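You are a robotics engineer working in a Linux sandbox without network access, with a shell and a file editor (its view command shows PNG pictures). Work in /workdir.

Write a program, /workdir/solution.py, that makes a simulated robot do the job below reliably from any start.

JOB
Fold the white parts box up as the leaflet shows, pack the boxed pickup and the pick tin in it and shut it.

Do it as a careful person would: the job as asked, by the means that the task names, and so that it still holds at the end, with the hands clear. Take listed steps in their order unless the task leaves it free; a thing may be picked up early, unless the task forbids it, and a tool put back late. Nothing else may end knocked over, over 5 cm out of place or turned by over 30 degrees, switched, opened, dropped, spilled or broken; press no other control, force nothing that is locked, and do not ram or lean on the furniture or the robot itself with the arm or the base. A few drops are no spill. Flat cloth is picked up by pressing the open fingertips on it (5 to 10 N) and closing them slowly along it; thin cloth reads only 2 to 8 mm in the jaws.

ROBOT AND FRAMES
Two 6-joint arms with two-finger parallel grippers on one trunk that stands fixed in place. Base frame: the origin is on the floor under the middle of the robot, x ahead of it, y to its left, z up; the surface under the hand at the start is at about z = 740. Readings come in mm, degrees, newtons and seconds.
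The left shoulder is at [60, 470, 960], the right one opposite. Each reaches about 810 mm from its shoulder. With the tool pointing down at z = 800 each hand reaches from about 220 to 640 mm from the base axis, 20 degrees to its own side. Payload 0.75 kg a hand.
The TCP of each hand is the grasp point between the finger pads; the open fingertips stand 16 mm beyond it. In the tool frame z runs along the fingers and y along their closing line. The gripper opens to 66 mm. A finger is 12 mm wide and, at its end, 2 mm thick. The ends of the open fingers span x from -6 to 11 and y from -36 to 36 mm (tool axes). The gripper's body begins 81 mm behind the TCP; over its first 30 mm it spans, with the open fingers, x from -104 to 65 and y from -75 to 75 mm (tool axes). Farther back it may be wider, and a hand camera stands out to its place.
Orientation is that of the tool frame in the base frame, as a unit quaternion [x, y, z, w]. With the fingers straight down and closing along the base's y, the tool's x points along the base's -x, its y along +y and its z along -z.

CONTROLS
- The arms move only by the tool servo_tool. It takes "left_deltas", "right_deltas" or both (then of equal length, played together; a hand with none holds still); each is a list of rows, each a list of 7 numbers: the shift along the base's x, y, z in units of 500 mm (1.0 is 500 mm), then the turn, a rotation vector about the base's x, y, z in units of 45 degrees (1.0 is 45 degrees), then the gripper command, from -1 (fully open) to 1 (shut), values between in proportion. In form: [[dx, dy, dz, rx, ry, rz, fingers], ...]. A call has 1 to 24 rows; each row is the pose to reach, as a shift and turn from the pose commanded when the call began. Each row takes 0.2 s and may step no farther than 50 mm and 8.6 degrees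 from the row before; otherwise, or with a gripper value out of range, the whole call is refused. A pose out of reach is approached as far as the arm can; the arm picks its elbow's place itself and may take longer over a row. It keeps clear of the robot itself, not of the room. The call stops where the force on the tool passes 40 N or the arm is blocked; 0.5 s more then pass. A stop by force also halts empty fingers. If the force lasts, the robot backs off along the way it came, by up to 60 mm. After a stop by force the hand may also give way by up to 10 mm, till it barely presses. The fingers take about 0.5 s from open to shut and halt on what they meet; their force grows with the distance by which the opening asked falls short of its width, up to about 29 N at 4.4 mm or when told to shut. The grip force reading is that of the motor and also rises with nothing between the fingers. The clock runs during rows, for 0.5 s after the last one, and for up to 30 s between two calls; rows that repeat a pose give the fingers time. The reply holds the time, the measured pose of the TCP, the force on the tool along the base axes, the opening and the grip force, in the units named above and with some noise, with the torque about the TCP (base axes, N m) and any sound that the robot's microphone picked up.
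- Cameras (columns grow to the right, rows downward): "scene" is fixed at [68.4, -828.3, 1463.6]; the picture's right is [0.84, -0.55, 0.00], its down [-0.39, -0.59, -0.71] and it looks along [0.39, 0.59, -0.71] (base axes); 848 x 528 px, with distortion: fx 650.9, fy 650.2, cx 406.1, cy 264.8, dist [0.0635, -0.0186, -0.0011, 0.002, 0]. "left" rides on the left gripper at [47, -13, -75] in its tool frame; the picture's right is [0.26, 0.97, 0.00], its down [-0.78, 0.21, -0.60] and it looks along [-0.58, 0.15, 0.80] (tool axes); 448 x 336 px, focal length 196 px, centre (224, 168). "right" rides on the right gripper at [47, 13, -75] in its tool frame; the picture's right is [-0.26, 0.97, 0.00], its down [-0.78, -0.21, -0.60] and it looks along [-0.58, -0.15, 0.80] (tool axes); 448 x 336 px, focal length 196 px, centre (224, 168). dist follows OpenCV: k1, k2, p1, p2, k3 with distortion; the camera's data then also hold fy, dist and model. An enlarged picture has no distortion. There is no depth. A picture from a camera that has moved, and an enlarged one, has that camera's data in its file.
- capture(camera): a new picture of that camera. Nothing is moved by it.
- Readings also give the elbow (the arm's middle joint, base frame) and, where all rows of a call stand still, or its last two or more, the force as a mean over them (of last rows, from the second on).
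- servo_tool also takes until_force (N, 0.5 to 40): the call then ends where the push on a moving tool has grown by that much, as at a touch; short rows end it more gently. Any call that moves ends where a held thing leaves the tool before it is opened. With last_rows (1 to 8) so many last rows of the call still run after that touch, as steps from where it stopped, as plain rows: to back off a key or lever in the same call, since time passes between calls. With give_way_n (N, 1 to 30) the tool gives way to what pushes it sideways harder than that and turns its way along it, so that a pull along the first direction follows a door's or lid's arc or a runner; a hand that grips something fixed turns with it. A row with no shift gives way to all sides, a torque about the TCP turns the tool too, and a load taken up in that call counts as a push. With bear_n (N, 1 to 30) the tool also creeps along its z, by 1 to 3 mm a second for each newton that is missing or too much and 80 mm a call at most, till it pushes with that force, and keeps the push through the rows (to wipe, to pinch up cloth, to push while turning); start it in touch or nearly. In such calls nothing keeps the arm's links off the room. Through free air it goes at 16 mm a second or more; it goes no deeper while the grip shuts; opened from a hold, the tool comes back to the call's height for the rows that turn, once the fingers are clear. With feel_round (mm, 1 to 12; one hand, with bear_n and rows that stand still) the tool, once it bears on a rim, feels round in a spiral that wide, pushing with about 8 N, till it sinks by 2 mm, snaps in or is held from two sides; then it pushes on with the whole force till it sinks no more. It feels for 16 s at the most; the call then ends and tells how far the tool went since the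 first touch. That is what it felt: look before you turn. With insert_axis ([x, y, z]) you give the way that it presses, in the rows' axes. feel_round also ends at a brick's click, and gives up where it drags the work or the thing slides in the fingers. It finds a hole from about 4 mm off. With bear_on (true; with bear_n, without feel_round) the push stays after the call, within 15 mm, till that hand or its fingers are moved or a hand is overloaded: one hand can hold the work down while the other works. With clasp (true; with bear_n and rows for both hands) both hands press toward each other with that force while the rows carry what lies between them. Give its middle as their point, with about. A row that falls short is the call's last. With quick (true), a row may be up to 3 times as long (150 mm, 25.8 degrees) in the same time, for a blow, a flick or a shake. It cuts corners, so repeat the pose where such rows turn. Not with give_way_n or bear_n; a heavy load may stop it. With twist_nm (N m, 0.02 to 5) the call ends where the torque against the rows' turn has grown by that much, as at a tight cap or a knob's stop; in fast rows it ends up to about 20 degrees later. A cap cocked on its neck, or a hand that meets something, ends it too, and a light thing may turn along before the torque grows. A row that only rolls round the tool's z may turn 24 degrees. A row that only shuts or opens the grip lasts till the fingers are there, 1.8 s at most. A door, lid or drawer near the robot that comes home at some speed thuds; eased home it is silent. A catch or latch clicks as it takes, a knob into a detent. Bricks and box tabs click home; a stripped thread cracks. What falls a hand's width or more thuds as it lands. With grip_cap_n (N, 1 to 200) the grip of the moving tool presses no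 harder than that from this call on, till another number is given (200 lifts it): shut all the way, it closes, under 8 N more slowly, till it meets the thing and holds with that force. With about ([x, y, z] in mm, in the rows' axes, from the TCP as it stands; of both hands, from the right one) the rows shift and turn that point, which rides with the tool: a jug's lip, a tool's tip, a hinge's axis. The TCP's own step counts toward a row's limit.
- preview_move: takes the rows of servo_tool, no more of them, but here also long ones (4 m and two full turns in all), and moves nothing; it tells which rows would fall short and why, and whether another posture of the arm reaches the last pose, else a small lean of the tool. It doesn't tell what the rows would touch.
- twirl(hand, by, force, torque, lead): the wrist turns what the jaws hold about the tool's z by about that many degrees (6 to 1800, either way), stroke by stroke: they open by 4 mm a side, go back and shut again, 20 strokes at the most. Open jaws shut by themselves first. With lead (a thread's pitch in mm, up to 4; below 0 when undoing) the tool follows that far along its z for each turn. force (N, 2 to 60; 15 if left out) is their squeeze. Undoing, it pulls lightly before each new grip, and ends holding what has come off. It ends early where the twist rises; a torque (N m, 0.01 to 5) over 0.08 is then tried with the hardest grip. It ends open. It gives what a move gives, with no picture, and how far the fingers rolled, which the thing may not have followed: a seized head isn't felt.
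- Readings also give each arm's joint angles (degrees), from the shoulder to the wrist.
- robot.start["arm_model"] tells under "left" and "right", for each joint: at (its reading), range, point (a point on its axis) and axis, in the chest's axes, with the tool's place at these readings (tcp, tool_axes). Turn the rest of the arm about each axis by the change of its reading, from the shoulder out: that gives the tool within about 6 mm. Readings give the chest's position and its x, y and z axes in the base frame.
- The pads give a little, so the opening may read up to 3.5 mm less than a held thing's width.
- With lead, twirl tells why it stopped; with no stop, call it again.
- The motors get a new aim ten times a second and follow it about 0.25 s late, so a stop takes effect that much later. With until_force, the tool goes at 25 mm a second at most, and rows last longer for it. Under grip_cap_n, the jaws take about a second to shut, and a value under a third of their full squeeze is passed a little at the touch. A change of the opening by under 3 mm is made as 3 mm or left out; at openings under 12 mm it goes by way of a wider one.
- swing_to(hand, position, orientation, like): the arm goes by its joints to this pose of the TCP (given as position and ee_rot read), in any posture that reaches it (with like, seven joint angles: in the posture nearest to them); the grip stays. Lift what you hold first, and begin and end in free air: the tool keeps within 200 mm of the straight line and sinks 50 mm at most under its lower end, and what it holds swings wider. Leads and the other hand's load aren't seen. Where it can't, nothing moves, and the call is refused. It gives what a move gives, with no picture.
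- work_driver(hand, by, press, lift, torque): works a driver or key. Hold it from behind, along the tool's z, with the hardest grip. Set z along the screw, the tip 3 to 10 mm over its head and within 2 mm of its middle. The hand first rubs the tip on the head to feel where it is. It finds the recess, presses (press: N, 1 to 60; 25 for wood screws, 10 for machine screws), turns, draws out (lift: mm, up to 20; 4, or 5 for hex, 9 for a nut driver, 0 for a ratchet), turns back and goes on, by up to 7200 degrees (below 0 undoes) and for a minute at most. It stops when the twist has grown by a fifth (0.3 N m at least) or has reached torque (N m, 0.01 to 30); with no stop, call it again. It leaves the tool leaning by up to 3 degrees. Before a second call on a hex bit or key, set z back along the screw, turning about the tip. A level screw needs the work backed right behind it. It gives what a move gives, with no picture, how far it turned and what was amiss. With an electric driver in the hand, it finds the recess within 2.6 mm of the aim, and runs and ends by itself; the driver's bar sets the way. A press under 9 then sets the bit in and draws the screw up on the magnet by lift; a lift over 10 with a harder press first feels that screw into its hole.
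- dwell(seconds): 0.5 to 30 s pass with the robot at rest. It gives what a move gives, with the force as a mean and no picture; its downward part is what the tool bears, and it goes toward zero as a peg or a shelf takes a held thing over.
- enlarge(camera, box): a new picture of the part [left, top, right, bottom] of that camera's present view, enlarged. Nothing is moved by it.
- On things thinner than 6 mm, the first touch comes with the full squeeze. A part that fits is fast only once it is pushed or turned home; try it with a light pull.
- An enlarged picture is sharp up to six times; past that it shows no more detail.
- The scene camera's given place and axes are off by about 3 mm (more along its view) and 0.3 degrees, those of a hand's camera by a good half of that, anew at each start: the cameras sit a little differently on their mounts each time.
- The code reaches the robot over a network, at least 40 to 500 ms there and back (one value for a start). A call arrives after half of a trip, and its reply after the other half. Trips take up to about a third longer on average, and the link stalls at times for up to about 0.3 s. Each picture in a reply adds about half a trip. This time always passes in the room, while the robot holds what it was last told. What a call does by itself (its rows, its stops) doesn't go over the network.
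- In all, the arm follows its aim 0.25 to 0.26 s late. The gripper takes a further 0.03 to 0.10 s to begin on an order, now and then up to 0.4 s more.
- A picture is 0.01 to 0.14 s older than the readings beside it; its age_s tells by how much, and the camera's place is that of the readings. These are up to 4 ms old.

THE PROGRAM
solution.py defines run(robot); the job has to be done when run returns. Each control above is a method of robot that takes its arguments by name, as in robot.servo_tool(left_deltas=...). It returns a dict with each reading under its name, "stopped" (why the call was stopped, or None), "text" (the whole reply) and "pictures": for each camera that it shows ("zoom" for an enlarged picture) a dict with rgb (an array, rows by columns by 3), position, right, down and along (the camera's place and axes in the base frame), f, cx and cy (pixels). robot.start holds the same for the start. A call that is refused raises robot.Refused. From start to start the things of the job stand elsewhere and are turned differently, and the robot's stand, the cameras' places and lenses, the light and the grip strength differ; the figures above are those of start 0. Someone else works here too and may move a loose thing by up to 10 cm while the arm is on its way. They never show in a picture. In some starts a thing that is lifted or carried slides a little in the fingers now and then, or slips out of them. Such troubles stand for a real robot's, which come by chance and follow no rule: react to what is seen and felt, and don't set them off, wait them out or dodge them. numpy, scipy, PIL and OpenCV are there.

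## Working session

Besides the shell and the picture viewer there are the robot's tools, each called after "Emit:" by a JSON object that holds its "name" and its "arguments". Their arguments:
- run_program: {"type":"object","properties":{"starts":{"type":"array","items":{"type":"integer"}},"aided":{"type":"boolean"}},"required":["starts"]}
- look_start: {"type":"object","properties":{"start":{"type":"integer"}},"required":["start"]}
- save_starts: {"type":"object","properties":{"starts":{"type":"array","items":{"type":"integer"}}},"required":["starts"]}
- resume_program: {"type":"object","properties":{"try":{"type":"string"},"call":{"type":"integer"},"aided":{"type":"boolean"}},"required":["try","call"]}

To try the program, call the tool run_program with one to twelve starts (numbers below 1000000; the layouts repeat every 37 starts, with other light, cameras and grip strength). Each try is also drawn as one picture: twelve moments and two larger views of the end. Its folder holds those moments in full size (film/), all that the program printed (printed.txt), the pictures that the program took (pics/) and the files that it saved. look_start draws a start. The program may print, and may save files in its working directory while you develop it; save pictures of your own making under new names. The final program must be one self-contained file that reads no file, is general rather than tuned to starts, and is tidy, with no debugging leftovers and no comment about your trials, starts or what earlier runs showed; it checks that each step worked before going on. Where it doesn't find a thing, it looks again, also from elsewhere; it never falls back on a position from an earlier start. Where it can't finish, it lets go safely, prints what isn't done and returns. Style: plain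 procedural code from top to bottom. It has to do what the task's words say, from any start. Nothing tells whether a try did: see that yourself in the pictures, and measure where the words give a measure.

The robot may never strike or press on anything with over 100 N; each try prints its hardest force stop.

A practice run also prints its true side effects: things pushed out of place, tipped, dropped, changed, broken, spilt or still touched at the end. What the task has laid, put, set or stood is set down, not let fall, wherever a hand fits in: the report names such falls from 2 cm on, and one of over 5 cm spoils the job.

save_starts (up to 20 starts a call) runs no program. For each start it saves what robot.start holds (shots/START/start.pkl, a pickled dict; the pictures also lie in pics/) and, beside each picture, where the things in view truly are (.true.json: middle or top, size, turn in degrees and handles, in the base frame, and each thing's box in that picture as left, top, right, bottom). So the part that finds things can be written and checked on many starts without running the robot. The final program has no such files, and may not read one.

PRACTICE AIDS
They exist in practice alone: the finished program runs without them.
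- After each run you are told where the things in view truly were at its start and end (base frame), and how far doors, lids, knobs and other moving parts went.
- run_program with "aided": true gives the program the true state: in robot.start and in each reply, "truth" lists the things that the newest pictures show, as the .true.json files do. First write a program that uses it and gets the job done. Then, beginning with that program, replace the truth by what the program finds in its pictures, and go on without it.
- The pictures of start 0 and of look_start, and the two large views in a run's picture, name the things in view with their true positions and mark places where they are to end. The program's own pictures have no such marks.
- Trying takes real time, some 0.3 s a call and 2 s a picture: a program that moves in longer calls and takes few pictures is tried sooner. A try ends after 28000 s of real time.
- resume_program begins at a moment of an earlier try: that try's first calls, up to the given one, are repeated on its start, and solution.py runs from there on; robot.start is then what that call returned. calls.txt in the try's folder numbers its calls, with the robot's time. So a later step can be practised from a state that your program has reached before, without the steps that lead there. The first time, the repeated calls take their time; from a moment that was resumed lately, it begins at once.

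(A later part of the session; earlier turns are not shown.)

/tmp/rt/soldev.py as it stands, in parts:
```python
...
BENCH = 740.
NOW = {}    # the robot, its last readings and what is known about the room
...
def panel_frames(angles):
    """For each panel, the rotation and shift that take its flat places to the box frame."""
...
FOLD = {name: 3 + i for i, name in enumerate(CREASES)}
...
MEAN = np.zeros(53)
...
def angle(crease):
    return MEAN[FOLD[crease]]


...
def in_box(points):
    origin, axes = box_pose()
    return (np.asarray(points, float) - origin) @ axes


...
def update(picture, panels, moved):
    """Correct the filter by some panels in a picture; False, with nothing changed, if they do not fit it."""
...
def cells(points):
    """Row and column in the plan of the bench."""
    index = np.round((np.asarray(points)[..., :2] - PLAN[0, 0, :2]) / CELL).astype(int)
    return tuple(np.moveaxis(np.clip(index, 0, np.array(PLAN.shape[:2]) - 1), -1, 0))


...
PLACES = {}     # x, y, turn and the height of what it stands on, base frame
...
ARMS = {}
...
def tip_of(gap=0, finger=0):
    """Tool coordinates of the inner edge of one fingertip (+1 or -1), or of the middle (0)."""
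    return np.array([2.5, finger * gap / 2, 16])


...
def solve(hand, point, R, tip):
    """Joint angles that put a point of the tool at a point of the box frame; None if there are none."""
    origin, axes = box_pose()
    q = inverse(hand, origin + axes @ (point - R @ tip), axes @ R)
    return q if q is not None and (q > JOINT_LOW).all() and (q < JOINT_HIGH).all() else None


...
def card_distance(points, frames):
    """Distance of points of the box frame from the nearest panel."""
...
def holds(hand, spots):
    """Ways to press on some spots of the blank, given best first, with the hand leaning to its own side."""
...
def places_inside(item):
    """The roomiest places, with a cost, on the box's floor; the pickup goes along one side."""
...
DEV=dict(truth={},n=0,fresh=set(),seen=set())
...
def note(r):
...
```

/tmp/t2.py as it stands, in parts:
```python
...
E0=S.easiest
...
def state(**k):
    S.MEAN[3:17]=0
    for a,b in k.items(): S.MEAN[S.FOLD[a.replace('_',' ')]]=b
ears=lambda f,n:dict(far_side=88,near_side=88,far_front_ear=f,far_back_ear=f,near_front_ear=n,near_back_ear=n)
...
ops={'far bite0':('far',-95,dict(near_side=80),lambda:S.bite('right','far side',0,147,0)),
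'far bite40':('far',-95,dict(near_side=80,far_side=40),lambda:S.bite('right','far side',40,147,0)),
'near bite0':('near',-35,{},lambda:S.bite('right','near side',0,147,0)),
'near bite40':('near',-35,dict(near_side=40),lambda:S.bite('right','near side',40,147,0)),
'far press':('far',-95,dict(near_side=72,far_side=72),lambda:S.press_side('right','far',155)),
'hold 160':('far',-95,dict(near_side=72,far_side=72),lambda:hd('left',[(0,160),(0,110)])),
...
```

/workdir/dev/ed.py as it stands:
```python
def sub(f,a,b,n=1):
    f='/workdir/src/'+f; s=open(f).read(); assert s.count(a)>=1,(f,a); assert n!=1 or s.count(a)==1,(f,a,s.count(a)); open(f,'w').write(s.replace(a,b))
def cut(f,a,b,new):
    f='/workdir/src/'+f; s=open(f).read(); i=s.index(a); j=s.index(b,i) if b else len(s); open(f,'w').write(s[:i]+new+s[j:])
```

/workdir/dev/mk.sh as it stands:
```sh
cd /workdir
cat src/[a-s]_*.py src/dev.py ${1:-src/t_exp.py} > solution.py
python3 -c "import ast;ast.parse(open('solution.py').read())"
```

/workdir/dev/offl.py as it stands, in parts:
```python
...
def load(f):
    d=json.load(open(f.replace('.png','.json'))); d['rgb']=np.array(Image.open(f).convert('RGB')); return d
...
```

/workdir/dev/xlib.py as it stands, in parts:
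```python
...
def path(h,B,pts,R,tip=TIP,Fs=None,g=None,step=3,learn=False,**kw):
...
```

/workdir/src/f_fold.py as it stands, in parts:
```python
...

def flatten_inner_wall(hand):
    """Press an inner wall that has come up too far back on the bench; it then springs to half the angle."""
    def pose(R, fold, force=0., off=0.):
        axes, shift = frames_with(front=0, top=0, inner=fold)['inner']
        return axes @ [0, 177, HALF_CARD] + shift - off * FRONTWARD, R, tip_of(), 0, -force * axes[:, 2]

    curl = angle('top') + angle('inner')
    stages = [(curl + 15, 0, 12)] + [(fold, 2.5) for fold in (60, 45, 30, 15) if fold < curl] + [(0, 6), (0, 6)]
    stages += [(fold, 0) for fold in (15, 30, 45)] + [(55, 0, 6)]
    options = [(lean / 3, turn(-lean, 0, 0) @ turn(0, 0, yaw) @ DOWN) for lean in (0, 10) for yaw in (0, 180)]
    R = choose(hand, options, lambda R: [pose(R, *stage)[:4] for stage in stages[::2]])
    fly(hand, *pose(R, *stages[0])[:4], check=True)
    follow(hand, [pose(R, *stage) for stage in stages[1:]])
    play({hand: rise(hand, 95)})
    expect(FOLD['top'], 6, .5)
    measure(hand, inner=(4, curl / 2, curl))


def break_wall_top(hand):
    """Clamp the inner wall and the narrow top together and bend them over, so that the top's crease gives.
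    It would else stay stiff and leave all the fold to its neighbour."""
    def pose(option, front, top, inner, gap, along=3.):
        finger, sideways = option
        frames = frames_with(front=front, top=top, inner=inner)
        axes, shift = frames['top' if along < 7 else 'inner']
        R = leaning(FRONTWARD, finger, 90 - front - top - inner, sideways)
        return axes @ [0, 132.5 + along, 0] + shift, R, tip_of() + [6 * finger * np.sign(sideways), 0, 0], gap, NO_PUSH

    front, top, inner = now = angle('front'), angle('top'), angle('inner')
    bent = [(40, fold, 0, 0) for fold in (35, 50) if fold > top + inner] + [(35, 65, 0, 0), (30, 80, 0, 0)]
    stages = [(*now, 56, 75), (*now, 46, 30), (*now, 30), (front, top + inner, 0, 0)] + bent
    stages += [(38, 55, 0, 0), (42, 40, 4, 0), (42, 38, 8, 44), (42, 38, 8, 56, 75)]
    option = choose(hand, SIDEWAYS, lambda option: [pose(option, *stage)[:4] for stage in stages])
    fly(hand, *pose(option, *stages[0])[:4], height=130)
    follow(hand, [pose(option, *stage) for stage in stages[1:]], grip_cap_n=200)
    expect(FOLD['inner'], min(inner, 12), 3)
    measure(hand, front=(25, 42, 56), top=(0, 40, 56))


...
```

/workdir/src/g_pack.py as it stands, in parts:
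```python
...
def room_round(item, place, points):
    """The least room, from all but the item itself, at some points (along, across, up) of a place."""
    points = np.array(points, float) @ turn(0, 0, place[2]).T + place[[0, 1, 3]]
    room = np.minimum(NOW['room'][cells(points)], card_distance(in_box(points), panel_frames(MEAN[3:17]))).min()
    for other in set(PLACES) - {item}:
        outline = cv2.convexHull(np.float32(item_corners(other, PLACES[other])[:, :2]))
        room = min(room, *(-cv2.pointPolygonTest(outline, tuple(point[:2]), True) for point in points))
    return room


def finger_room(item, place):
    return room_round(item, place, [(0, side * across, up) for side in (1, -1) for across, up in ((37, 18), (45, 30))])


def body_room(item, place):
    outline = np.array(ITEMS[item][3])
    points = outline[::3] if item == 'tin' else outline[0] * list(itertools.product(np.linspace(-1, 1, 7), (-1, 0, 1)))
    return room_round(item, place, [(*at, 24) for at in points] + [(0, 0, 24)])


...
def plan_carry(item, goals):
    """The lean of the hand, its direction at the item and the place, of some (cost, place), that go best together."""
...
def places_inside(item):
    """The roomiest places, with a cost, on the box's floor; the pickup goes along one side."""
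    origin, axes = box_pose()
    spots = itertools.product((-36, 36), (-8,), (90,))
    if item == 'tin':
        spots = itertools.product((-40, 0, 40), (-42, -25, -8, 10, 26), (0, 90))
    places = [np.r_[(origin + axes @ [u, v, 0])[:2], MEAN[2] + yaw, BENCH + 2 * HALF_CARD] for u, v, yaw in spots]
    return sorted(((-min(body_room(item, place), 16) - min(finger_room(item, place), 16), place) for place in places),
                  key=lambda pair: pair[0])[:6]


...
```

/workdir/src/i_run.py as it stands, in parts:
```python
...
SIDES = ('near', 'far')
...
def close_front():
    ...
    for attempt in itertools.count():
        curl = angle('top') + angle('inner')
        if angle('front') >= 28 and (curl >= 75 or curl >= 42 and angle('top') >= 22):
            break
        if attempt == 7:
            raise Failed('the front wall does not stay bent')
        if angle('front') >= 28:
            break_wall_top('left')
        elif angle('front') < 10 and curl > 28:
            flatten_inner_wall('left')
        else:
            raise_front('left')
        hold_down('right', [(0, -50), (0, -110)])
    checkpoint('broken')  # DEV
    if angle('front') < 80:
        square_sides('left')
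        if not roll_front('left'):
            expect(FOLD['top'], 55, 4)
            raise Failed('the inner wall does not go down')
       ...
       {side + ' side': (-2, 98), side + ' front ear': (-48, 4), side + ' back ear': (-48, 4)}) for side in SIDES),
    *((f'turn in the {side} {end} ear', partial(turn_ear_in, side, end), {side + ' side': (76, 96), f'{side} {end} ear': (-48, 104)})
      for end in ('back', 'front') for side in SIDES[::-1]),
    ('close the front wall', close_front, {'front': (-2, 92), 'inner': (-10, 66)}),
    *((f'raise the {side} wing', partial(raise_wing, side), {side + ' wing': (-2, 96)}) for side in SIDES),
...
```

```bash
cd /workdir && awk '/CHECKPOINT broken call 561/{f=1} f' runs/080_start79/log.txt | cut -c1-190 | head -24; echo; awk '/CHECKPOINT broken/{f=1} f' runs/080_start76/log.txt | cut -c1-190 | head -30; sed -n 283,292p runs/080_start34/log.txt | cut -c1-200
cat > /tmp/t7.py <<'E'
import pickle,glob,sys,numpy as np
sys.path.insert(0,'/workdir'); import solution as S
m,c,a,n,d,pl=pickle.load(open(glob.glob('/workdir/runs/080_start90/cp_broken*')[0],'rb'))
S.log=print
S.MEAN[:]=m; S.ARMS.update(a); S.NOW.update(n); S.PLACES.update(pl)
S.MEAN[:3]=396.5,7.7,-.8
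for k in ('front','top','inner','far wing','near wing'): S.MEAN[S.FOLD[k]]=90
for y in range(80,-81,-20): print(y,[int(S.NOW['room'][S.cells(np.array([x,y,740.]))]) for x in range(320,481,20)])
S.PLACES['pickup']=np.array([362.8,.5,89.8,743]); S.PLACES['tin']=np.array([350.9,214.3,3,740])
for c,p in S.places_inside('tin'): print(c,p)
E
python3 /tmp/t7.py
```

```text
CHECKPOINT broken call 561
  squared l #564 tip=[108.8  44.7  38.4] miss=[ 2.1 -0.3 -1.1] F=[-7  6  0] w=0.0/21.4 | Sf=92
  squared l #568 tip=[-108.    44.9   40.2] miss=[-1.3 -0.1  0.7] F=[ 4 -8 -2] w=0.0/20.8 | 
  choose left margin 25 (-1, 10)
  look112 l131/159 T=35~3(23) I=13~2(25) box=[394.2 -41.6  -0.6] off=[-0.8  4.4  0.4] BAD
    . l #572 tip=[ -0.2 151.2  55.2] miss=[-0.2 -0.6 -2.1] F=[-4  2  2] w=20.0/0.1 | 
    . l #573 tip=[  1.1 135.3  55. ] miss=[ 1.1 -1.5 -2.2] F=[-3  2  2] w=20.0/0.0 | 
    . l #574 tip=[ 1.1 95.2 70. ] miss=[ 1.1  0.8 -3.1] F=[-3  3  3] w=51.7/0.0 | F=63 T=27 I=37
    . l #575 tip=[ 1.  77.  70.3] miss=[ 1.   0.4 -3.8] F=[-4  4  3] w=65.7/0.6 | F=72 T=33 I=46
    . l #576 tip=[ 1.4 63.2 63.2] miss=[ 1.4  2.5 -3.5] F=[-3  3  5] w=65.9/0.5 | F=82 T=38 I=54
    . l #577 tip=[ 1.2 57.4 52.6] miss=[ 1.2  1.9 -5.4] F=[-3  3  5] w=53.0/1.6 | F=88 T=46 I=64
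    . l #578 tip=[ 1.3 55.  46.8] miss=[ 1.3  2.8 -1.2] F=[-1  0  2] w=46.2/1.5 | F=90 T=50 I=71
    . l #579 tip=[ 1.8 48.7 33.8] miss=[ 1.8  2.  -2.5] F=[-4  2  4] w=43.7/1.5 | T=56 I=77
    . l #580 tip=[ 0.6 42.7 22.6] miss=[ 0.6 -1.  -0.7] F=[-3  3  3] w=40.9/1.9 | Eff=90 Efn=90 F=85 T=54 I=84
    . l #581 tip=[-0.3 50.9 14.5] miss=[-0.3 -1.  -1.9] F=[-4  6  1] w=30.2/3.8 | F=88 T=43 I=109
   STOP stopped in row 3 (left hand): the held thing left the tool; the commanded pose is now the measured one
pinch -2 tip=[-0.3 68.3 11.5] lean=0.5 F=[ 1. -1.  1.] w=27.1/2.1 F=88.4 T=45.6 I=110.9 [395.0, -47.0, 741.0] 0
pinch 2 tip=[ 0.7 70.7 11.6] lean=2.0 F=[ 5. -6. -3.] w=19.7/2.2 F=89.6 T=47.7 I=118.0 [396.0, -48.0, 742.0] 0
   STOP stopped in row 3 (left hand): the held thing left the tool; the commanded pose is now the measured one
pinch 6 tip=[-0.7 74.1 11. ] lean=4.3 F=[-3.  4. -1.] w=11.0/7.2 F=90.5 T=53.6 I=122.7 [395.0, -48.0, 742.0] 0
pinch 6 tip=[-2.6 76.8 10.9] lean=5.2 F=[ 6. -8. -3.] w=8.7/28.0 F=90.6 T=57.6 I=121.7 [393.0, -46.0, 742.0] 0
pinch 0 tip=[-1.2 78.7 11. ] lean=-0.4 F=[-7.  6.  2.] w=8.2/26.8 F=90.5 T=59.7 I=119.8 [395.0, -45.0, 742.0] 0
drag tip=[-1.  78.7 10.2] lean=-0.5 F=[ 2. -2. 14.] w=8.4/17.3 F=90.5 T=60.0 I=119.5 [394.0, -45.0, 741.0] 0
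drag tip=[-1.  78.7 10. ] lean=-0.7 F=[-5.  5. 20.] w=8.4/17.6 F=90.5 T=60.3 I=119.2 [395.0, -45.0, 741.0] 0

CHECKPOINT broken call 547
  squared l #550 tip=[104.7  45.6  40.6] miss=[-2.   0.6  1.1] F=[-7  6  1] w=0.0/18.2 | Sf=90
  squared l #554 tip=[-106.1   44.6   41.3] miss=[ 0.6 -0.4  1.8] F=[ 3 -6 -2] w=0.0/18.7 | 
  choose left margin 25 (-1, 10)
  look108 l136/144 T=33~3(23) I=11~3(24) box=[392.  -39.1  -1.2] off=[ 4.   2.9 -0.2] BAD
    . l #558 tip=[ -0.4 152.2  58.7] miss=[-0.4  1.  -0.3] F=[-2  2  2] w=23.0/0.0 | 
    . l #559 tip=[ -1.4 137.1  61.4] miss=[-1.4  0.9  2.4] F=[-3  2  2] w=23.0/0.1 | 
    . l #560 tip=[ 1.6 98.1 75.3] miss=[1.6 1.9 1.4] F=[-3  3  1] w=51.7/0.0 | F=58 T=28 I=40
    . l #561 tip=[ 1.4 79.8 76. ] miss=[1.4 1.5 0.7] F=[-3  3  2] w=65.7/0.0 | F=66 T=32 I=46
    . l #562 tip=[ 1.5 63.7 65.9] miss=[ 1.5  3.  -0.8] F=[-3  3  3] w=65.9/0.8 | F=76 T=38 I=56
    . l #563 tip=[ 1.9 59.3 54.6] miss=[ 1.9  3.9 -3.5] F=[-1  3  4] w=52.8/0.7 | T=45 I=68
    . l #564 tip=[ 2.3 56.2 47.3] miss=[ 2.3  4.  -0.7] F=[1 0 0] w=46.6/0.4 | Eff=93 F=77 T=48 I=74
    . l #565 tip=[ 3.1 49.8 37.2] miss=[3.1 3.1 0.8] F=[-2  2  5] w=43.0/0.9 | F=84 T=50 I=81
    . l #566 tip=[ 3.6 46.2 24.4] miss=[3.6 2.5 1.1] F=[-4  6  1] w=40.0/3.3 | Eff=90 Efn=91 F=85 I=90
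   STOP stopped in row 2 (left hand): the held thing left the tool; the commanded pose is now the measured one
    . l #568 tip=[ 0.7 53.3 13.4] miss=[0. 0. 0.] F=[-1  0  2] w=31.5/1.3 | F=88 T=40 I=110
   STOP stopped in row 1 (left hand): the held thing left the tool; the commanded pose is now the measured one
pinch -2 tip=[-0.6 68.8 11.9] lean=3.0 F=[ 3. -3.  2.] w=30.4/2.7 F=87.8 T=39.7 I=111.6 [387.0, -42.0, 742.0] 0
   STOP stopped in row 3 (left hand): the held thing left the tool; the commanded pose is now the measured one
pinch 2 tip=[-0.2 69.5 11.1] lean=2.6 F=[ 3. -2.  2.] w=19.2/2.3 F=90.0 T=42.9 I=123.0 [388.0, -47.0, 741.0] 0
pinch 6 tip=[-3.  74.   8.8] lean=5.4 F=[ 6. -6.  0.] w=13.4/4.8 F=90.5 T=49.2 I=124.2 [385.0, -45.0, 742.0] 0
pinch 6 tip=[-3.  76.4  8.4] lean=5.4 F=[ 4. -5.  1.] w=9.0/22.3 F=90.5 T=57.8 I=121.6 [385.0, -45.0, 742.0] 0
pinch 0 tip=[-2.5 78.8 10.1] lean=-0.1 F=[-5.  5. -0.] w=8.3/20.5 F=90.5 T=59.7 I=119.8 [385.0, -43.0, 742.0] 1
drag tip=[-2.2 79.3  8.8] lean=-0.3 F=[-2.  1. 10.] w=8.3/21.0 F=90.5 T=60.1 I=119.4 [385.0, -42.0, 741.0] 0
drag tip=[-2.1 79.4  8.6] lean=-0.6 F=[-1. -1. 19.] w=8.3/20.7 F=90.5 T=60.4 I=119.1 [385.0, -42.0, 741.0] 0
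drag tip=[-1.6 79.4  5.7] lean=-0.9 F=[-6.  5. 20.] w=8.5/14.7 F=90.5 T=60.6 I=118.9 [385.0, -42.0, 741.0] 0
drag tip=[-1.5 79.3  5.6] lean=-0.8 F=[-4.  6. 18.] w=8.5/8.9 F=90.5 T=60.7 I=118.9 [385.0, -42.0, 741.0] 0
up tip=[-11.   92.4  42.8] lean=-4.4 F=[ 14. -17. -16.] w=33.7/9.5 F=86.6 T=36.9 I=108.5 [377.0, -13.0, 762.0] 12
  choose left margin 25 
   STOP stopped in row 6 (left hand): the arm was blocked; the commanded pose is now the measured one
done inset 5 l #595 tip=[ -1.  133.2   4.5] miss=[-1.   2.2 -1.7] F=[-2  9 19] w=48.7/8.7 | Ebf=93 T=8 I=48 box=357,-39,-1 t0
  look117 s381/443 l18/25 s427/487 l69/73 T=9~1(0) I=5~2(20) box=[353.8 -36.2  -0.8] off=[-2.2  3.8  0.2] BAD
  choose right margin 25 
  look118 r116/148 T=9~1(0) Wn=4~1(0) box=[353.4 -35.3  -0.8] off=[-2.6  4.7  0.2] BAD
CHECKPOINT curled call 606
  choose left margin 25 (-1, 10)
  look119 l119/186 T=9~1(0) I=9~1(20) Sn=85~1(90) Ebn=94~1(89) box=[349.1 -36.3  -0.8] off=[2.1 4.7 1.2] BAD
   STOP stopped in row 8 (left hand): the force on the tool passed its limit at 40 N (the readings are from after the stop); the commanded pose is now the measured one
FAILED the left hand was stopped on its way 
STEP close the front wall 1
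80 [19, 4, -17, -35, -52, -62, -60, -52, -48]
60 [12, -6, -25, -43, -49, -41, -39, -34, -27]
40 [3, -14, -32, -38, -33, -22, -18, -19, -6]
20 [-6, -12, -15, -21, -23, -6, 3, -3, 9]
0 [13, 10, 6, 3, -4, 6, 22, 21, 25]
-20 [34, 31, 26, 21, 18, 16, 30, 42, 44]
-40 [52, 49, 44, 39, 35, 34, 42, 55, 62]
-60 [69, 70, 64, 60, 56, 55, 59, 70, 83]
-80 [82, 90, 85, 80, 77, 76, 80, 86, 86]
-13.546380057923697 [435.9 -34.9  89.2 743. ]
-12.955749557661584 [435.9 -34.9  -0.8 743. ]
-6.1051596993396196 [436.1 -17.9  89.2 743. ]
3.0 [436.1 -17.9  -0.8 743. ]
8.399999618530273 [436.4  -0.9  89.2 743. ]
14.483150889807114 [355.9 -33.7  89.2 743. ]
```

```bash
cd /workdir && cat src/c_room.py
```

```text
# ---------------------------------------------------------------- seeing the room

CELL = 3.
PLAN = np.stack(np.broadcast_arrays(np.arange(120, 780, CELL)[:, None], np.arange(-720, 600, CELL), BENCH), -1)


def cells(points):
    """Row and column in the plan of the bench."""
    index = np.round((np.asarray(points)[..., :2] - PLAN[0, 0, :2]) / CELL).astype(int)
    return tuple(np.moveaxis(np.clip(index, 0, np.array(PLAN.shape[:2]) - 1), -1, 0))


def disc(radius):
    return cv2.getStructuringElement(cv2.MORPH_ELLIPSE, (2 * radius + 1,) * 2)


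def from_above(picture, image):
    return sample(cv2.GaussianBlur(np.float32(image), (0, 0), .7), np.clip(project(picture, PLAN), -9, 9999))


def onto_bench(eye, points, level=BENCH):
    """Where the rays from an eye through some points meet a level."""
    return eye + (points - eye) * (eye[2] - level) / (eye[2] - points[..., 2:])


def search(picture):
    """Likely places (x, y, turn) of the blank as it is now folded: at first anywhere on the bench, later round where
    it was. Directions are complex numbers here; squared, they match edges whichever side is the brighter."""
    farthest, most_turn = (160, 40) if 'room' in NOW else (999, 180)
    slope = np.tensordot([1, 1j], np.gradient(cv2.GaussianBlur(from_above(picture, picture['grey']), (0, 0), 1)), 1)
    slope *= cv2.erode(from_above(picture, picture['free']), disc(1)) / np.maximum(np.abs(slope), .02)
    eye, _, frames = view_of(picture, MEAN)
    place, along, out, face = [column[outlined(eye, frames)] for column in edge_points(eye, frames)]
    at, ahead, outside = [onto_bench(eye, place + step, 0) @ [1, 1j, 0] for step in (0, along, out)]
    normal = np.exp(1j * np.angle(1j * (ahead - at)))
    normal *= np.where(((outside - at) / normal).real > 0, -1, 1)
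    spins, scores = MEAN[2] + np.arange(-most_turn, most_turn, 2), []
    for spin in np.exp(1j * np.radians(spins)):
        index = tuple(np.clip(np.round(part(at * spin) / CELL).astype(int) + 130, 0, 260) for part in (np.real, np.imag))
        scores.append(0)
        for power, weight in ((1, face[:, 2] > .8), (2, 1)):
            pattern = np.zeros((261, 261), complex)
            np.add.at(pattern, index, weight * (normal * spin) ** power)
            scores[-1] += sum(cv2.filter2D(np.float32(part(slope ** power)), -1, np.float32(part(pattern)),
                                           borderType=cv2.BORDER_CONSTANT) for part in (np.real, np.imag))
    best, spins, found = np.max(scores, axis=0), spins[np.argmax(scores, axis=0)], []
    best[np.linalg.norm(PLAN[..., :2] - MEAN[:2], axis=2) > farthest] = 0
    for _ in range(12):
        cell = np.unravel_index(best.argmax(), best.shape)
        found.append(np.r_[PLAN[cell][:2], spins[cell]])
        best[np.linalg.norm(PLAN - PLAN[cell], axis=2) < 14] = 0
    return found


def locate(picture, panels):
    """Of the likely places of the blank in a picture, take the one that fits best; False if none fits well."""
    before, spread, fits = MEAN.copy(), COVARIANCE.copy(), []
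    for place in search(picture):
        expect(PLACE, place, [30, 30, 5])
        x, _, shown, good = fit_edges(picture, MEAN, panels, 12)
        fits.append((good.sum() / (len(shown) + 20), x[PLACE]))
    share, place = max(fits, key=lambda fit: fit[0])
    log('  locate', picture['camera'], [(round(float(a), 2), b) for a, b in sorted(fits, key=lambda fit: -fit[0])[:3]])  # DEV
    MEAN[:], COVARIANCE[:] = before, spread
    if share > .55:
        expect(PLACE, place, [30, 30, 5])
    return share > .55


def covered_by(picture, bodies, margin):
    """The cells of the plan that some convex bodies (base frame) hide from a picture's camera."""
    mask = np.zeros(PLAN.shape[:2], np.uint8)
    for body in bodies:
        cv2.fillConvexPoly(mask, cv2.convexHull(np.int32(cells(onto_bench(camera_pose(picture)[0], body))[::-1]).T), 1)
    return cv2.dilate(mask, disc(int(margin / CELL))) > 0


def panel_corners():
    origin, axes = box_pose()
    return [origin + (np.c_[PANELS[name][3], np.zeros(len(PANELS[name][3]))] @ R.T + shift) @ axes.T
            for name, (R, shift) in panel_frames(MEAN[3:17]).items()]


def distance_from(mask):
    """How far each cell of the plan is from a mask; less than nothing inside it."""
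    outside, inside = [cv2.distanceTransform(np.uint8(part), cv2.DIST_L2, 5).clip(0, 333) for part in (~mask, mask)]
    return CELL * (outside - inside)


def map_room(picture):
    """Note the bench's front edge, how much bare bench each place has round it, and where the leaflet stands."""
    rgb, visible = from_above(picture, picture['rgb']), from_above(picture, picture['free']) > .99
    own = covered_by(picture, panel_corners() + [item_corners(item, PLACES[item]) for item in PLACES], 12)
    middle = (np.abs(PLAN[..., :2] - [440, -50]) < [110, 380]).all(2)
    rgb = (rgb + 5) / (np.median(rgb[middle & visible & ~own], axis=0) + 5)
    shade = rgb.mean(2)
    smooth = np.linalg.norm(np.gradient(np.log(cv2.GaussianBlur(shade, (0, 0), .8))), axis=0) < .035
    plain = cv2.morphologyEx(np.uint8(visible & smooth & (np.ptp(rgb, axis=2) < .12 * shade) & ~own), cv2.MORPH_OPEN, disc(2))
    count, labels = cv2.connectedComponents(plain, connectivity=4)
    patches = [labels == k for k in range(1, count)]
    patches = [patch for patch in patches if patch.sum() > 300 and .75 < np.median(shade[patch]) < 1.13]
    bare = np.any([patch for patch in patches if PLAN[patch][:, 0].max() > 330 and PLAN[patch][:, 0].min() < 520], axis=0)
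    NOW['edge'] = PLAN[np.argmax(bare.sum(1) > 25), 0, 0] - 2 * CELL
    _, labels, sizes, _ = cv2.connectedComponentsWithStats(np.uint8(~(bare | own & (PLAN[..., 0] > NOW['edge']))))
    NOW['room'] = distance_from((labels > 0) & (sizes[labels, cv2.CC_STAT_AREA] > 25))
    bright = np.uint8(~np.any(patches, axis=0) & ~own & (shade > .9) & (PLAN[..., 0] > 440))
    bright = cv2.morphologyEx(cv2.morphologyEx(bright, cv2.MORPH_CLOSE, disc(2)), cv2.MORPH_OPEN, disc(6))
    behind = np.zeros_like(bright)
    for outline in cv2.findContours(bright, cv2.RETR_EXTERNAL, cv2.CHAIN_APPROX_SIMPLE)[0]:
        if cv2.contourArea(outline) > 1000:
            cv2.fillConvexPoly(behind, cv2.convexHull(outline), 1)
    NOW['leaflet'] = distance_from(behind > 0)
    show_room(picture, bare, behind > 0)  # DEV


# ---------------------------------------------------------------- seeing the things to pack

ITEMS = {       # colour channel, height, width in the jaws, outline
    'pickup': (2, 21., 45., [(47.5 * a, 22.5 * b) for a in (1, -1) for b in (1, -1)]),
    'tin': (0, 19., 50., [(25 * cos(a), 25 * sin(a)) for a in range(0, 360, 12)])}
PLACES = {}     # x, y, turn and the height of what it stands on, base frame
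COMPASS = np.array([(cos(a), sin(a)) for a in range(0, 360, 8)])


def item_corners(item, place):
    _, height, _, outline = ITEMS[item]
    return np.array([(*at, z) for at in outline for z in (0, height)]) @ turn(0, 0, place[2]).T + place[[0, 1, 3]]


def coloured(picture, channel, least):
    """Mask of the pixels that are blue (2) or red (0) by at least some share, whatever the colour of the light."""
    rgb = cv2.GaussianBlur(np.float32(picture['rgb']), (0, 0), .7 if least > .1 else 1.2)
    light = np.median(rgb[picture['grey'] > .45], axis=0)
    rgb *= 128 / light
    own, green, other = rgb[..., channel], rgb[..., 1], rgb[..., 2 - channel]
    mask = (own - np.maximum(green, other) > 5 + least * own) & (green - other < (1.2 if channel else .45) * (own - green))
    return cv2.morphologyEx(np.uint8(mask), cv2.MORPH_CLOSE, disc(2))


def hulls_in(mask):
    """Convex outlines of a mask's larger patches, singly and in groups, since glare may split a thing."""
    patches = cv2.findContours(mask, cv2.RETR_EXTERNAL, cv2.CHAIN_APPROX_NONE)[0]
    patches = sorted((patch for patch in patches if cv2.contourArea(patch) > 25), key=cv2.contourArea, reverse=True)
    groups = [[patch] for patch in patches] + [group for count in (2, 3) for group in itertools.combinations(patches[:5], count)]
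    hulls = [(cv2.convexHull(np.vstack(group)), sum(map(cv2.contourArea, group))) for group in groups]
    return [np.float64(hull[:, 0]) for hull, area in hulls if 120 < cv2.contourArea(hull) < 6 * area]


def fit_item(picture, item, outline):
    """The place at which an item fills an outline of pixels, and the mean miss in mm; None if it cannot."""
    eye, R = camera_pose(picture)
    height = ITEMS[item][1]
    ray = R @ [*((outline.mean(0) - [picture['cx'], picture['cy']]) / picture['f']), 1]
    if ray[2] > -.2:
        return None
    middle = onto_bench(eye, eye + ray, BENCH + height)
    origin, axes = box_pose()
    level = BENCH + 2 * HALF_CARD * (np.abs((middle - origin) @ axes)[:2] < 80).all()
    scale = (middle - eye) @ R[:, 2] / picture['f']
    reach = outline @ COMPASS.T
    clear = sample(picture['open'], (outline[reach.argmax(0)] + 3 * COMPASS)[None])[0] > .99

    def misses(x):
        model = project(picture, item_corners(item, np.r_[x[:3], level])) @ COMPASS.T
        return np.r_[((model.max(0) + x[3] - reach.max(0)) * scale)[clear], 2 * x[3]]

    if clear.mean() < .55:
        return None
    fit = min((least_squares(misses, [*middle[:2], spin, 0], loss='soft_l1', max_nfev=25)
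               for spin in ((0, 60, 120) if item == 'pickup' else (0,))), key=lambda fit: fit.cost)
    return np.r_[fit.x[:3], level], np.abs(fit.fun).mean()


def see_item(picture, item):
    """Find an item in a picture, by ever paler colours till it fits well, and note its place."""
    fits = []
    for least in (.14, .08, .04, .01):
        if not any(miss < .8 for _, miss in fits):
            found = [fit_item(picture, item, hull) for hull in hulls_in(coloured(picture, ITEMS[item][0], least))]
            fits += [fit for fit in found if fit and fit[1] < 1.4 and NOW['edge'] + 10 < fit[0][0] < 720 and abs(fit[0][1]) < 450]
    fits.sort(key=lambda fit: fit[1])
    show_item(picture, item, fits[:2])  # DEV
    if fits:
        PLACES[item] = fits[0][0]
    return bool(fits)
```

```bash
cd /workdir; for s in 34 71 60 90 32 98 104 105 110; do echo "== $s"; awk '/STEP raise the far wing 0/{f=1} /STEP raise the flap/{f=0} f' runs/080_start$s/log.txt | grep -B2 -A2 "bite far wing -\?[0-2] " | grep "choose\|bite\|gripped\|done" | sed -e 's/ r #[0-9]*//' -e 's/bite far wing//' -e 's/choose right margin//' -e 's/done inset 12//' | cut -c1-110 | paste - - - - | tail -4 | cut -c1-260; done; grep -h "Ebn=\|Ebf=" runs/080_start{71,32,105,110,98,60}/log.txt | grep -c .; for s in 34 71 60 90 32 98 104 105 110; do awk '/STEP turn in the far front ear 0/{f=1} /STEP raise the near wing/{f=0} f' runs/080_start$s/log.txt | grep "glide miss" | tr -d '\n' | sed 's/ *glide miss//g'; echo; done
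```

```text
== 34
 -1 tip=[  70.2 -221.6    4.4] miss=[-0.3  0.4  1.4] F=[-4 -3 27] w=61.0/3.5 | box=309,-33,4 t0	  gripped 56.6 expected 55.9	 tip=[  78.2 -223.2    8.5] miss=[-11.1  -1.2 -11.4] F=[0 0 2] w=0.0/0.0 | box=312,-33,5 t0	   7 (1, -10)
 -1 tip=[  70.7 -220.5    5.2] miss=[0.2 1.5 2.2] F=[-9 -3 25] w=59.9/0.0 | box=310,-33,4 t0	  gripped 53.5 expected 56.0	 tip=[  79.1 -223.2    8.4] miss=[-10.1  -1.2 -11.5] F=[1 1 2] w=0.0/25.6 | Wf=3 box=313,-34,5 t0	   6 (-1, -10)
 0 tip=[  71.9 -220.7    5.1] miss=[1.4 1.3 2.1] F=[-3 -2 24] w=60.5/1.5 | box=312,-32,5 t0	  gripped 55.2 expected 56.0	   20 (1, -10)	 -0 tip=[  71.3 -221.6    4.6] miss=[0.8 0.4 1.6] F=[-7 -4 26] w=62.4/0.2 | 
  gripped 55.2 expected 56.0	 tip=[  77.4 -222.6    6.1] miss=[ 2.9 -0.6 -0.5] F=[ 7  1 15] w=39.5/8.8 | Wf=47 box=308,-33,0 t0		
== 71
   18 (1, -10)	 -2 tip=[  71.1 -221.7    4.5] miss=[0.6 0.3 1.5] F=[-8 -5 29] w=59.2/0.0 | 	  gripped 54.0 expected 55.9	 tip=[  77.6 -222.9    6.9] miss=[-11.6  -0.9 -13. ] F=[1 1 2] w=0.0/3.4 | Wf=9
== 60
== 90
   22 (1, -10)	 -0 tip=[  71.2 -221.1    5.6] miss=[0.7 0.9 2.6] F=[-7 -3 23] w=59.5/0.0 | Wn=92 box=394,-38,0 t0	  gripped 55.4 expected 56.0	 tip=[  75.8 -223.9    6.9] miss=[-6.2 -1.9 -6.5] F=[3 0 7] w=19.5/0.0 | Wf=18 box=397,-37,-2 t0
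== 32
 -2 tip=[  70.7 -220.8    3.2] miss=[0.2 1.2 0.2] F=[-3 -1 20] w=60.7/0.3 | 	  gripped 54.7 expected 55.9	 tip=[  78.6 -223.3    7.8] miss=[-10.7  -1.3 -12. ] F=[1 1 1] w=0.0/3.7 | Wf=6 box=365,-37,4 t0	
== 98
   20 (1, -10)	 -1 tip=[  71.1 -222.3    4.1] miss=[ 0.6 -0.3  1.1] F=[-4 -3 23] w=60.1/0.0 | 	  gripped 55.1 expected 56.0	 tip=[  73.6 -223.6    5.7] miss=[-0.9 -1.6 -0.9] F=[ 6  1 14] w=39.6/9.7 | Wf=44 box=361,-37,0 t0
== 104
   22 (1, -10)	 -0 tip=[  70.5 -219.2    2.5] miss=[ 0.   2.8 -0.5] F=[-7 -2 20] w=60.8/0.1 | Wn=92 box=400,-32,0 t0	  gripped 55.8 expected 56.0	 tip=[  78.7 -224.5    5. ] miss=[-10.5  -2.5 -14.9] F=[1 0 1] w=0.0/22.7 | box=405,-35,0 t0
   22 (1, -10)	 -2 tip=[  71.7 -221.8    2.4] miss=[ 1.2  0.2 -0.6] F=[-2 -2 22] w=60.5/1.1 | box=402,-33,0 t0	  gripped 54.0 expected 55.9	 tip=[  76.6 -221.6    4.9] miss=[ -8.8   0.4 -11.6] F=[1 0 6] w=10.1/0.1 | Wf=17 box=406,-33,-1 t0
== 105
   21 (1, -10)	 -1 tip=[  70.3 -221.6    3. ] miss=[-0.2  0.4 -0. ] F=[-7 -3 22] w=60.5/0.1 | 	  gripped 54.7 expected 56.0	 tip=[  79.9 -223.6    5.2] miss=[ -9.4  -1.6 -14.7] F=[1 0 2] w=0.0/23.6 | box=377,-35,3 t0
   21 (1, -10)	 -2 tip=[  70.6 -222.5    2.7] miss=[ 0.1 -0.5 -0.3] F=[ 1 -1 20] w=60.5/1.2 | 	  gripped 54.1 expected 55.9	 tip=[  77.1 -222.7    5.2] miss=[ -7.2  -0.7 -10.3] F=[3 1 4] w=13.1/0.0 | Wf=10 box=379,-35,3 t0
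== 110
   21 (1, -10)	 -1 tip=[  69.6 -220.9    3.2] miss=[-0.9  1.1  0.2] F=[-5 -3 20] w=60.8/0.1 | Wn=91 box=403,-31,2 t0	  gripped 54.9 expected 56.0	 tip=[  83.7 -221.5    7.3] miss=[ -5.6   0.5 -12.6] F=[1 0 1] w=0.0/5.1 | Wf=13 box=405,-31,2 t0
412

 10.4



 5.9

 5.4
 6.0 5.1
```

```bash
cd /workdir && cp -r src bak/src_1445 && cat > /tmp/e6.py <<'E'
exec(open('/workdir/dev/ed.py').read())
import re
s=open('/workdir/src/f_fold.py').read()
a=s.index('def flatten_inner_wall'); b=s.index('def break_wall_top')
open('/workdir/src/f_fold.py','w').write(s[:a]+s[b:])
sub('i_run.py',"""        elif angle('front') < 10 and curl > 28:
            flatten_inner_wall('left')
""","")
sub('g_pack.py',"""    room = np.minimum(NOW['room'][cells(points)], card_distance(in_box(points), panel_frames(MEAN[3:17]))).min()
""","""    room = card_distance(in_box(points), panel_frames(MEAN[3:17])).min()
    if place[3] == BENCH:
        room = min(room, NOW['room'][cells(points)].min())
""")
sub('g_pack.py',"""    return sorted(((-min(body_room(item, place), 16) - min(finger_room(item, place), 16), place) for place in places),
                  key=lambda pair: pair[0])[:6]
""","""    places = sorted(((-min(body_room(item, place), 16) - min(finger_room(item, place), 16), place) for place in places),
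                    key=lambda pair: pair[0])
    return [(cost, place) for cost, place in places[:6] if cost < places[0][0] + 12]
""")
sub('i_run.py',"""    *((f'turn in the {side} {end} ear', partial(turn_ear_in, side, end), {side + ' side': (76, 96), f'{side} {end} ear': (-48, 104)})
      for end in ('back', 'front') for side in SIDES[::-1]),
""","""    *((f'turn in the {side} {end} ear', partial(turn_ear_in, side, end),
       {side + ' side': (76, 96), f'{side} {end} ear': (-48, 104)}) for end in ('back', 'front') for side in SIDES[::-1]),
""")
E
python3 /tmp/e6.py; echo "" > src/t_exp.py; cat > src/t_exp.py <<'E'
whole_job=run
def run(robot):
    DEV.update(most=6); note(robot.start); DEV['calls']=0
    whole_job(robot)
E
sh dev/mk.sh; cat >> /tmp/t7.py <<'E'
def show(item):
    print(item,[(round(c,1),S.in_box(p[[0,1,3]])[:2].round().tolist(),round(p[2])) for c,p in S.places_inside(item)])
    for h in S.HANDS: S.ARMS[h]['q']=S.ARMS[h]['parked']
    try: S.plan_carry(item,S.places_inside(item))
    except Exception as e: print('X',e)
for k in ('far side','near side','far front ear','near front ear','far back ear','near back ear'): S.MEAN[S.FOLD[k]]=90
for bx,by in ((396.5,7.7),(404,-10),(380,30),(336,-10),(348,10)):
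    S.MEAN[:3]=bx,by,0; print('BOX',bx,by)
    S.PLACES['pickup']=np.array([330,290,90,740.]); S.PLACES['tin']=np.array([350.9,214.3,3,740]); show('pickup')
    for u in (-34,34):
        S.PLACES['pickup']=np.array([bx+u,by-7,89.8,743]); show('tin')
E
python3 /tmp/t7.py 2>&1 | tail -38 | cut -c1-260
sed -e "s/'lift36'.*//" -e "s/'lift55'.*//" /tmp/t2.py > /tmp/t8.py; cat >> /tmp/t8.py <<'E'
for v in (-60,-50,-40):
  out=''
  for name,x,y in (('ff ear',302,-35),('ff ear',356,-35),('ff ear',392,-35),('ff ear',404,-53),('nf ear',387,10),('nf ear',392,-35),('nf ear',380,-50)):
    for ear in (-26,53):
      state(**ears(ear,ear)); S.MEAN[S.FOLD['far back ear']]=S.MEAN[S.FOLD['near back ear']]=92; S.MEAN[:3]=x,y,0
      S.ARMS['left']['q']=S.ARMS['left']['parked']
      m,(p,R)=E0('right',S.holds('right',[(0,v),(0,-110)]),lambda o:[(*o,S.tip_of(),66)])
      S.ARMS['right'].update(q=S.solve('right',p,R,S.tip_of()),gap=66)
      try: ops[name][3]()
      except Got as g: out+=f' {name[:2]}{x}:{int(g.args[0])}(v{p[1]:.0f},l{np.degrees(np.arccos(-R[2,2])):.0f})'
  print(v,out)
E
timeout 400 python3 /tmp/t8.py
```

```text
-32 [436.4  -0.9  -0.8 743. ]
-32 [436.6  17.1  -0.8 743. ]
-23.43285255956487 [436.1 -17.9  -0.8 743. ]
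BOX 396.5 7.7
pickup [(np.float64(-21.5), [-36.0, -8.0], 90), (np.float64(-21.5), [36.0, -8.0], 90)]
  carry pickup (np.float32(20.5907), 0, array([330., 290., 270., 740.]), array([360.5,  -0.3,  90. , 743. ]))
tin [(-32, [40.0, -8.0], 0), (-32, [40.0, 10.0], 0), (np.float64(-25.0), [40.0, -25.0], 0)]
  carry tin (np.float32(14.0), 12, array([350.9, 214.3, 280. , 740. ]), array([436.5,  17.7, 180. , 743. ]))
tin [(-32, [-40.0, -8.0], 0), (-32, [-40.0, 10.0], 0), (np.float64(-25.0), [-40.0, -25.0], 0)]
  carry tin (np.float32(17.0), 0, array([350.9, 214.3, 280. , 740. ]), array([356.5,  17.7,   0. , 743. ]))
BOX 404 -10
pickup [(np.float64(-21.5), [-36.0, -8.0], 90), (np.float64(-21.5), [36.0, -8.0], 90)]
  carry pickup (np.float64(20.49033875664466), 0, array([330., 290., 270., 740.]), array([368., -18.,  90., 743.]))
tin [(-32, [40.0, -8.0], 0), (-32, [40.0, 10.0], 0), (np.float64(-25.0), [40.0, -25.0], 0)]
  carry tin (np.float64(10.583963579322528), 12, array([350.9, 214.3, 280. , 740. ]), array([444.,   0., 180., 743.]))
tin [(-32, [-40.0, -8.0], 0), (-32, [-40.0, 10.0], 0), (np.float64(-25.0), [-40.0, -25.0], 0)]
  carry tin (np.float32(17.0), 0, array([350.9, 214.3, 280. , 740. ]), array([364.,   0., 180., 743.]))
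BOX 380 30
pickup [(np.float64(-21.5), [-36.0, -8.0], 90), (np.float64(-21.5), [36.0, -8.0], 90)]
  carry pickup (np.float32(20.5907), 0, array([330., 290., 270., 740.]), array([344.,  22., 270., 743.]))
tin [(-32, [40.0, -8.0], 0), (-32, [40.0, 10.0], 0), (np.float64(-25.0), [40.0, -25.0], 0)]
  carry tin (np.float32(17.0), 0, array([350.9, 214.3, 280. , 740. ]), array([420.,  40., 180., 743.]))
tin [(-32, [-40.0, -8.0], 0), (-32, [-40.0, 10.0], 0), (np.float64(-25.0), [-40.0, -25.0], 0)]
  carry tin (np.float32(17.0), 0, array([350.9, 214.3, 280. , 740. ]), array([340.,  22.,   0., 743.]))
BOX 336 -10
pickup [(np.float64(-21.5), [-36.0, -8.0], 90), (np.float64(-21.5), [36.0, -8.0], 90)]
  carry pickup (np.float32(20.5907), 0, array([330., 290., 270., 740.]), array([300., -18., 270., 743.]))
tin [(-32, [40.0, -8.0], 0), (-32, [40.0, 10.0], 0), (np.float64(-25.0), [40.0, -25.0], 0)]
  carry tin (np.float32(17.0), 0, array([350.9, 214.3, 280. , 740. ]), array([376.,   0., 180., 743.]))
tin [(-32, [-40.0, -8.0], 0), (-32, [-40.0, 10.0], 0), (np.float64(-25.0), [-40.0, -25.0], 0)]
  carry tin (np.float32(17.0), 0, array([350.9, 214.3, 280. , 740. ]), array([296., -18.,   0., 743.]))
BOX 348 10
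pickup [(np.float64(-21.5), [-36.0, -8.0], 90), (np.float64(-21.5), [36.0, -8.0], 90)]
  carry pickup (np.float32(20.5907), 0, array([330., 290., 270., 740.]), array([312.,   2., 270., 743.]))
tin [(-32, [40.0, -8.0], 0), (-32, [40.0, 10.0], 0), (np.float64(-25.0), [40.0, -25.0], 0)]
  carry tin (np.float32(17.0), 0, array([350.9, 214.3, 280. , 740. ]), array([388.,  20., 180., 743.]))
tin [(-32, [-40.0, -8.0], 0), (-32, [-40.0, 10.0], 0), (np.float64(-25.0), [-40.0, -25.0], 0)]
  carry tin (np.float32(17.0), 0, array([350.9, 214.3, 280. , 740. ]), array([308.,   2.,   0., 743.]))
[np.float64(302.0), np.float64(348.0), np.float64(387.0)]
-60  ff302:25(v-60,l24) ff302:20(v-60,l24) ff356:25(v-60,l24) ff356:25(v-60,l24) ff392:24(v-60,l12) ff392:4(v-60,l12) ff404:21(v-60,l12) ff404:8(v-60,l12) nf387:15(v-60,l24) nf387:22(v-60,l24) nf392:20(v-60,l12) nf392:20(v-60,l12) nf380:18(v-60,l24) nf380:21(v-60,l24)
-50  ff302:25(v-50,l24) ff302:15(v-50,l24) ff356:25(v-50,l24) ff356:25(v-50,l24) ff392:15(v-50,l12) ff392:-2(v-50,l12) ff404:21(v-110,l12) ff404:16(v-110,l12) nf387:15(v-50,l24) nf387:24(v-50,l24) nf392:19(v-50,l12) nf392:13(v-50,l12) nf380:18(v-50,l24) nf380:21(v-50,l24)
-40  ff302:25(v-40,l24) ff302:15(v-40,l24) ff356:25(v-40,l24) ff356:25(v-40,l24) ff392:25(v-40,l12) ff392:21(v-40,l12) ff404:21(v-110,l12) ff404:16(v-110,l12) nf387:15(v-40,l24) nf387:24(v-40,l24) nf392:11(v-40,l12) nf392:14(v-40,l12) nf380:11(v-40,l24) nf380:18(v-40,l24)
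```

```bash
cd /workdir && sed -i -e 's/for v in (-60,-50,-40):/for v in (-110,):/' -e 's/\[(0,v),(0,-110)\]/[(0,v),(0,-60)]/' -e "s/('nf ear',380,-50))/('nf ear',380,-50),('ff ear',380,-17),('ff ear',380,-53),('ff ear',404,-17),('nf ear',404,-53),('nf ear',380,28))/" /tmp/t8.py && timeout 400 python3 /tmp/t8.py; grep -h -A2 "STEP turn in the far front ear 0" runs/080_start*/log.txt | head -0; for s in 60 90 83 76 79 32 98 104 105 110; do awk '/STEP turn in the far front ear 0/{f=1} /STEP close the front/{f=0} f' runs/080_start$s/log.txt | grep "choose" | awk '{printf "%s%s ",substr($2,1,1),$4}'; echo; done
```

```text
[np.float64(302.0), np.float64(348.0), np.float64(387.0)]
-110  ff302:25(v-110,l24) ff302:25(v-110,l24) ff356:25(v-110,l24) ff356:25(v-110,l24) ff392:25(v-110,l12) ff392:25(v-110,l12) ff404:21(v-110,l12) ff404:16(v-110,l12) nf387:15(v-110,l12) nf387:24(v-110,l12) nf392:20(v-110,l12) nf392:21(v-110,l12) nf380:18(v-110,l24) nf380:21(v-110,l24) ff380:25(v-110,l24) ff380:25(v-110,l24) ff380:25(v-110,l24) ff380:24(v-110,l24) ff404:25(v-110,l12) ff404:22(v-110,l12) nf404:23(v-110,l12) nf404:23(v-110,l12) nf380:13(v-110,l24) nf380:22(v-110,l24)
r25 l21 l22 l21 l22 
r25 l22 l23 l21 l22 
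r25 l21 l24 l21 l23 
r25 l24 l25 l21 l22 
r25 l22 l23 l21 l22 
r25 l25 l19 r25 l21 l23 
r25 l25 l22 r25 l21 l23 
r25 l25 l22 l21 l23 
r25 l25 l24 r25 l21 l23 
r25 l22 l23 l21 l22 
```

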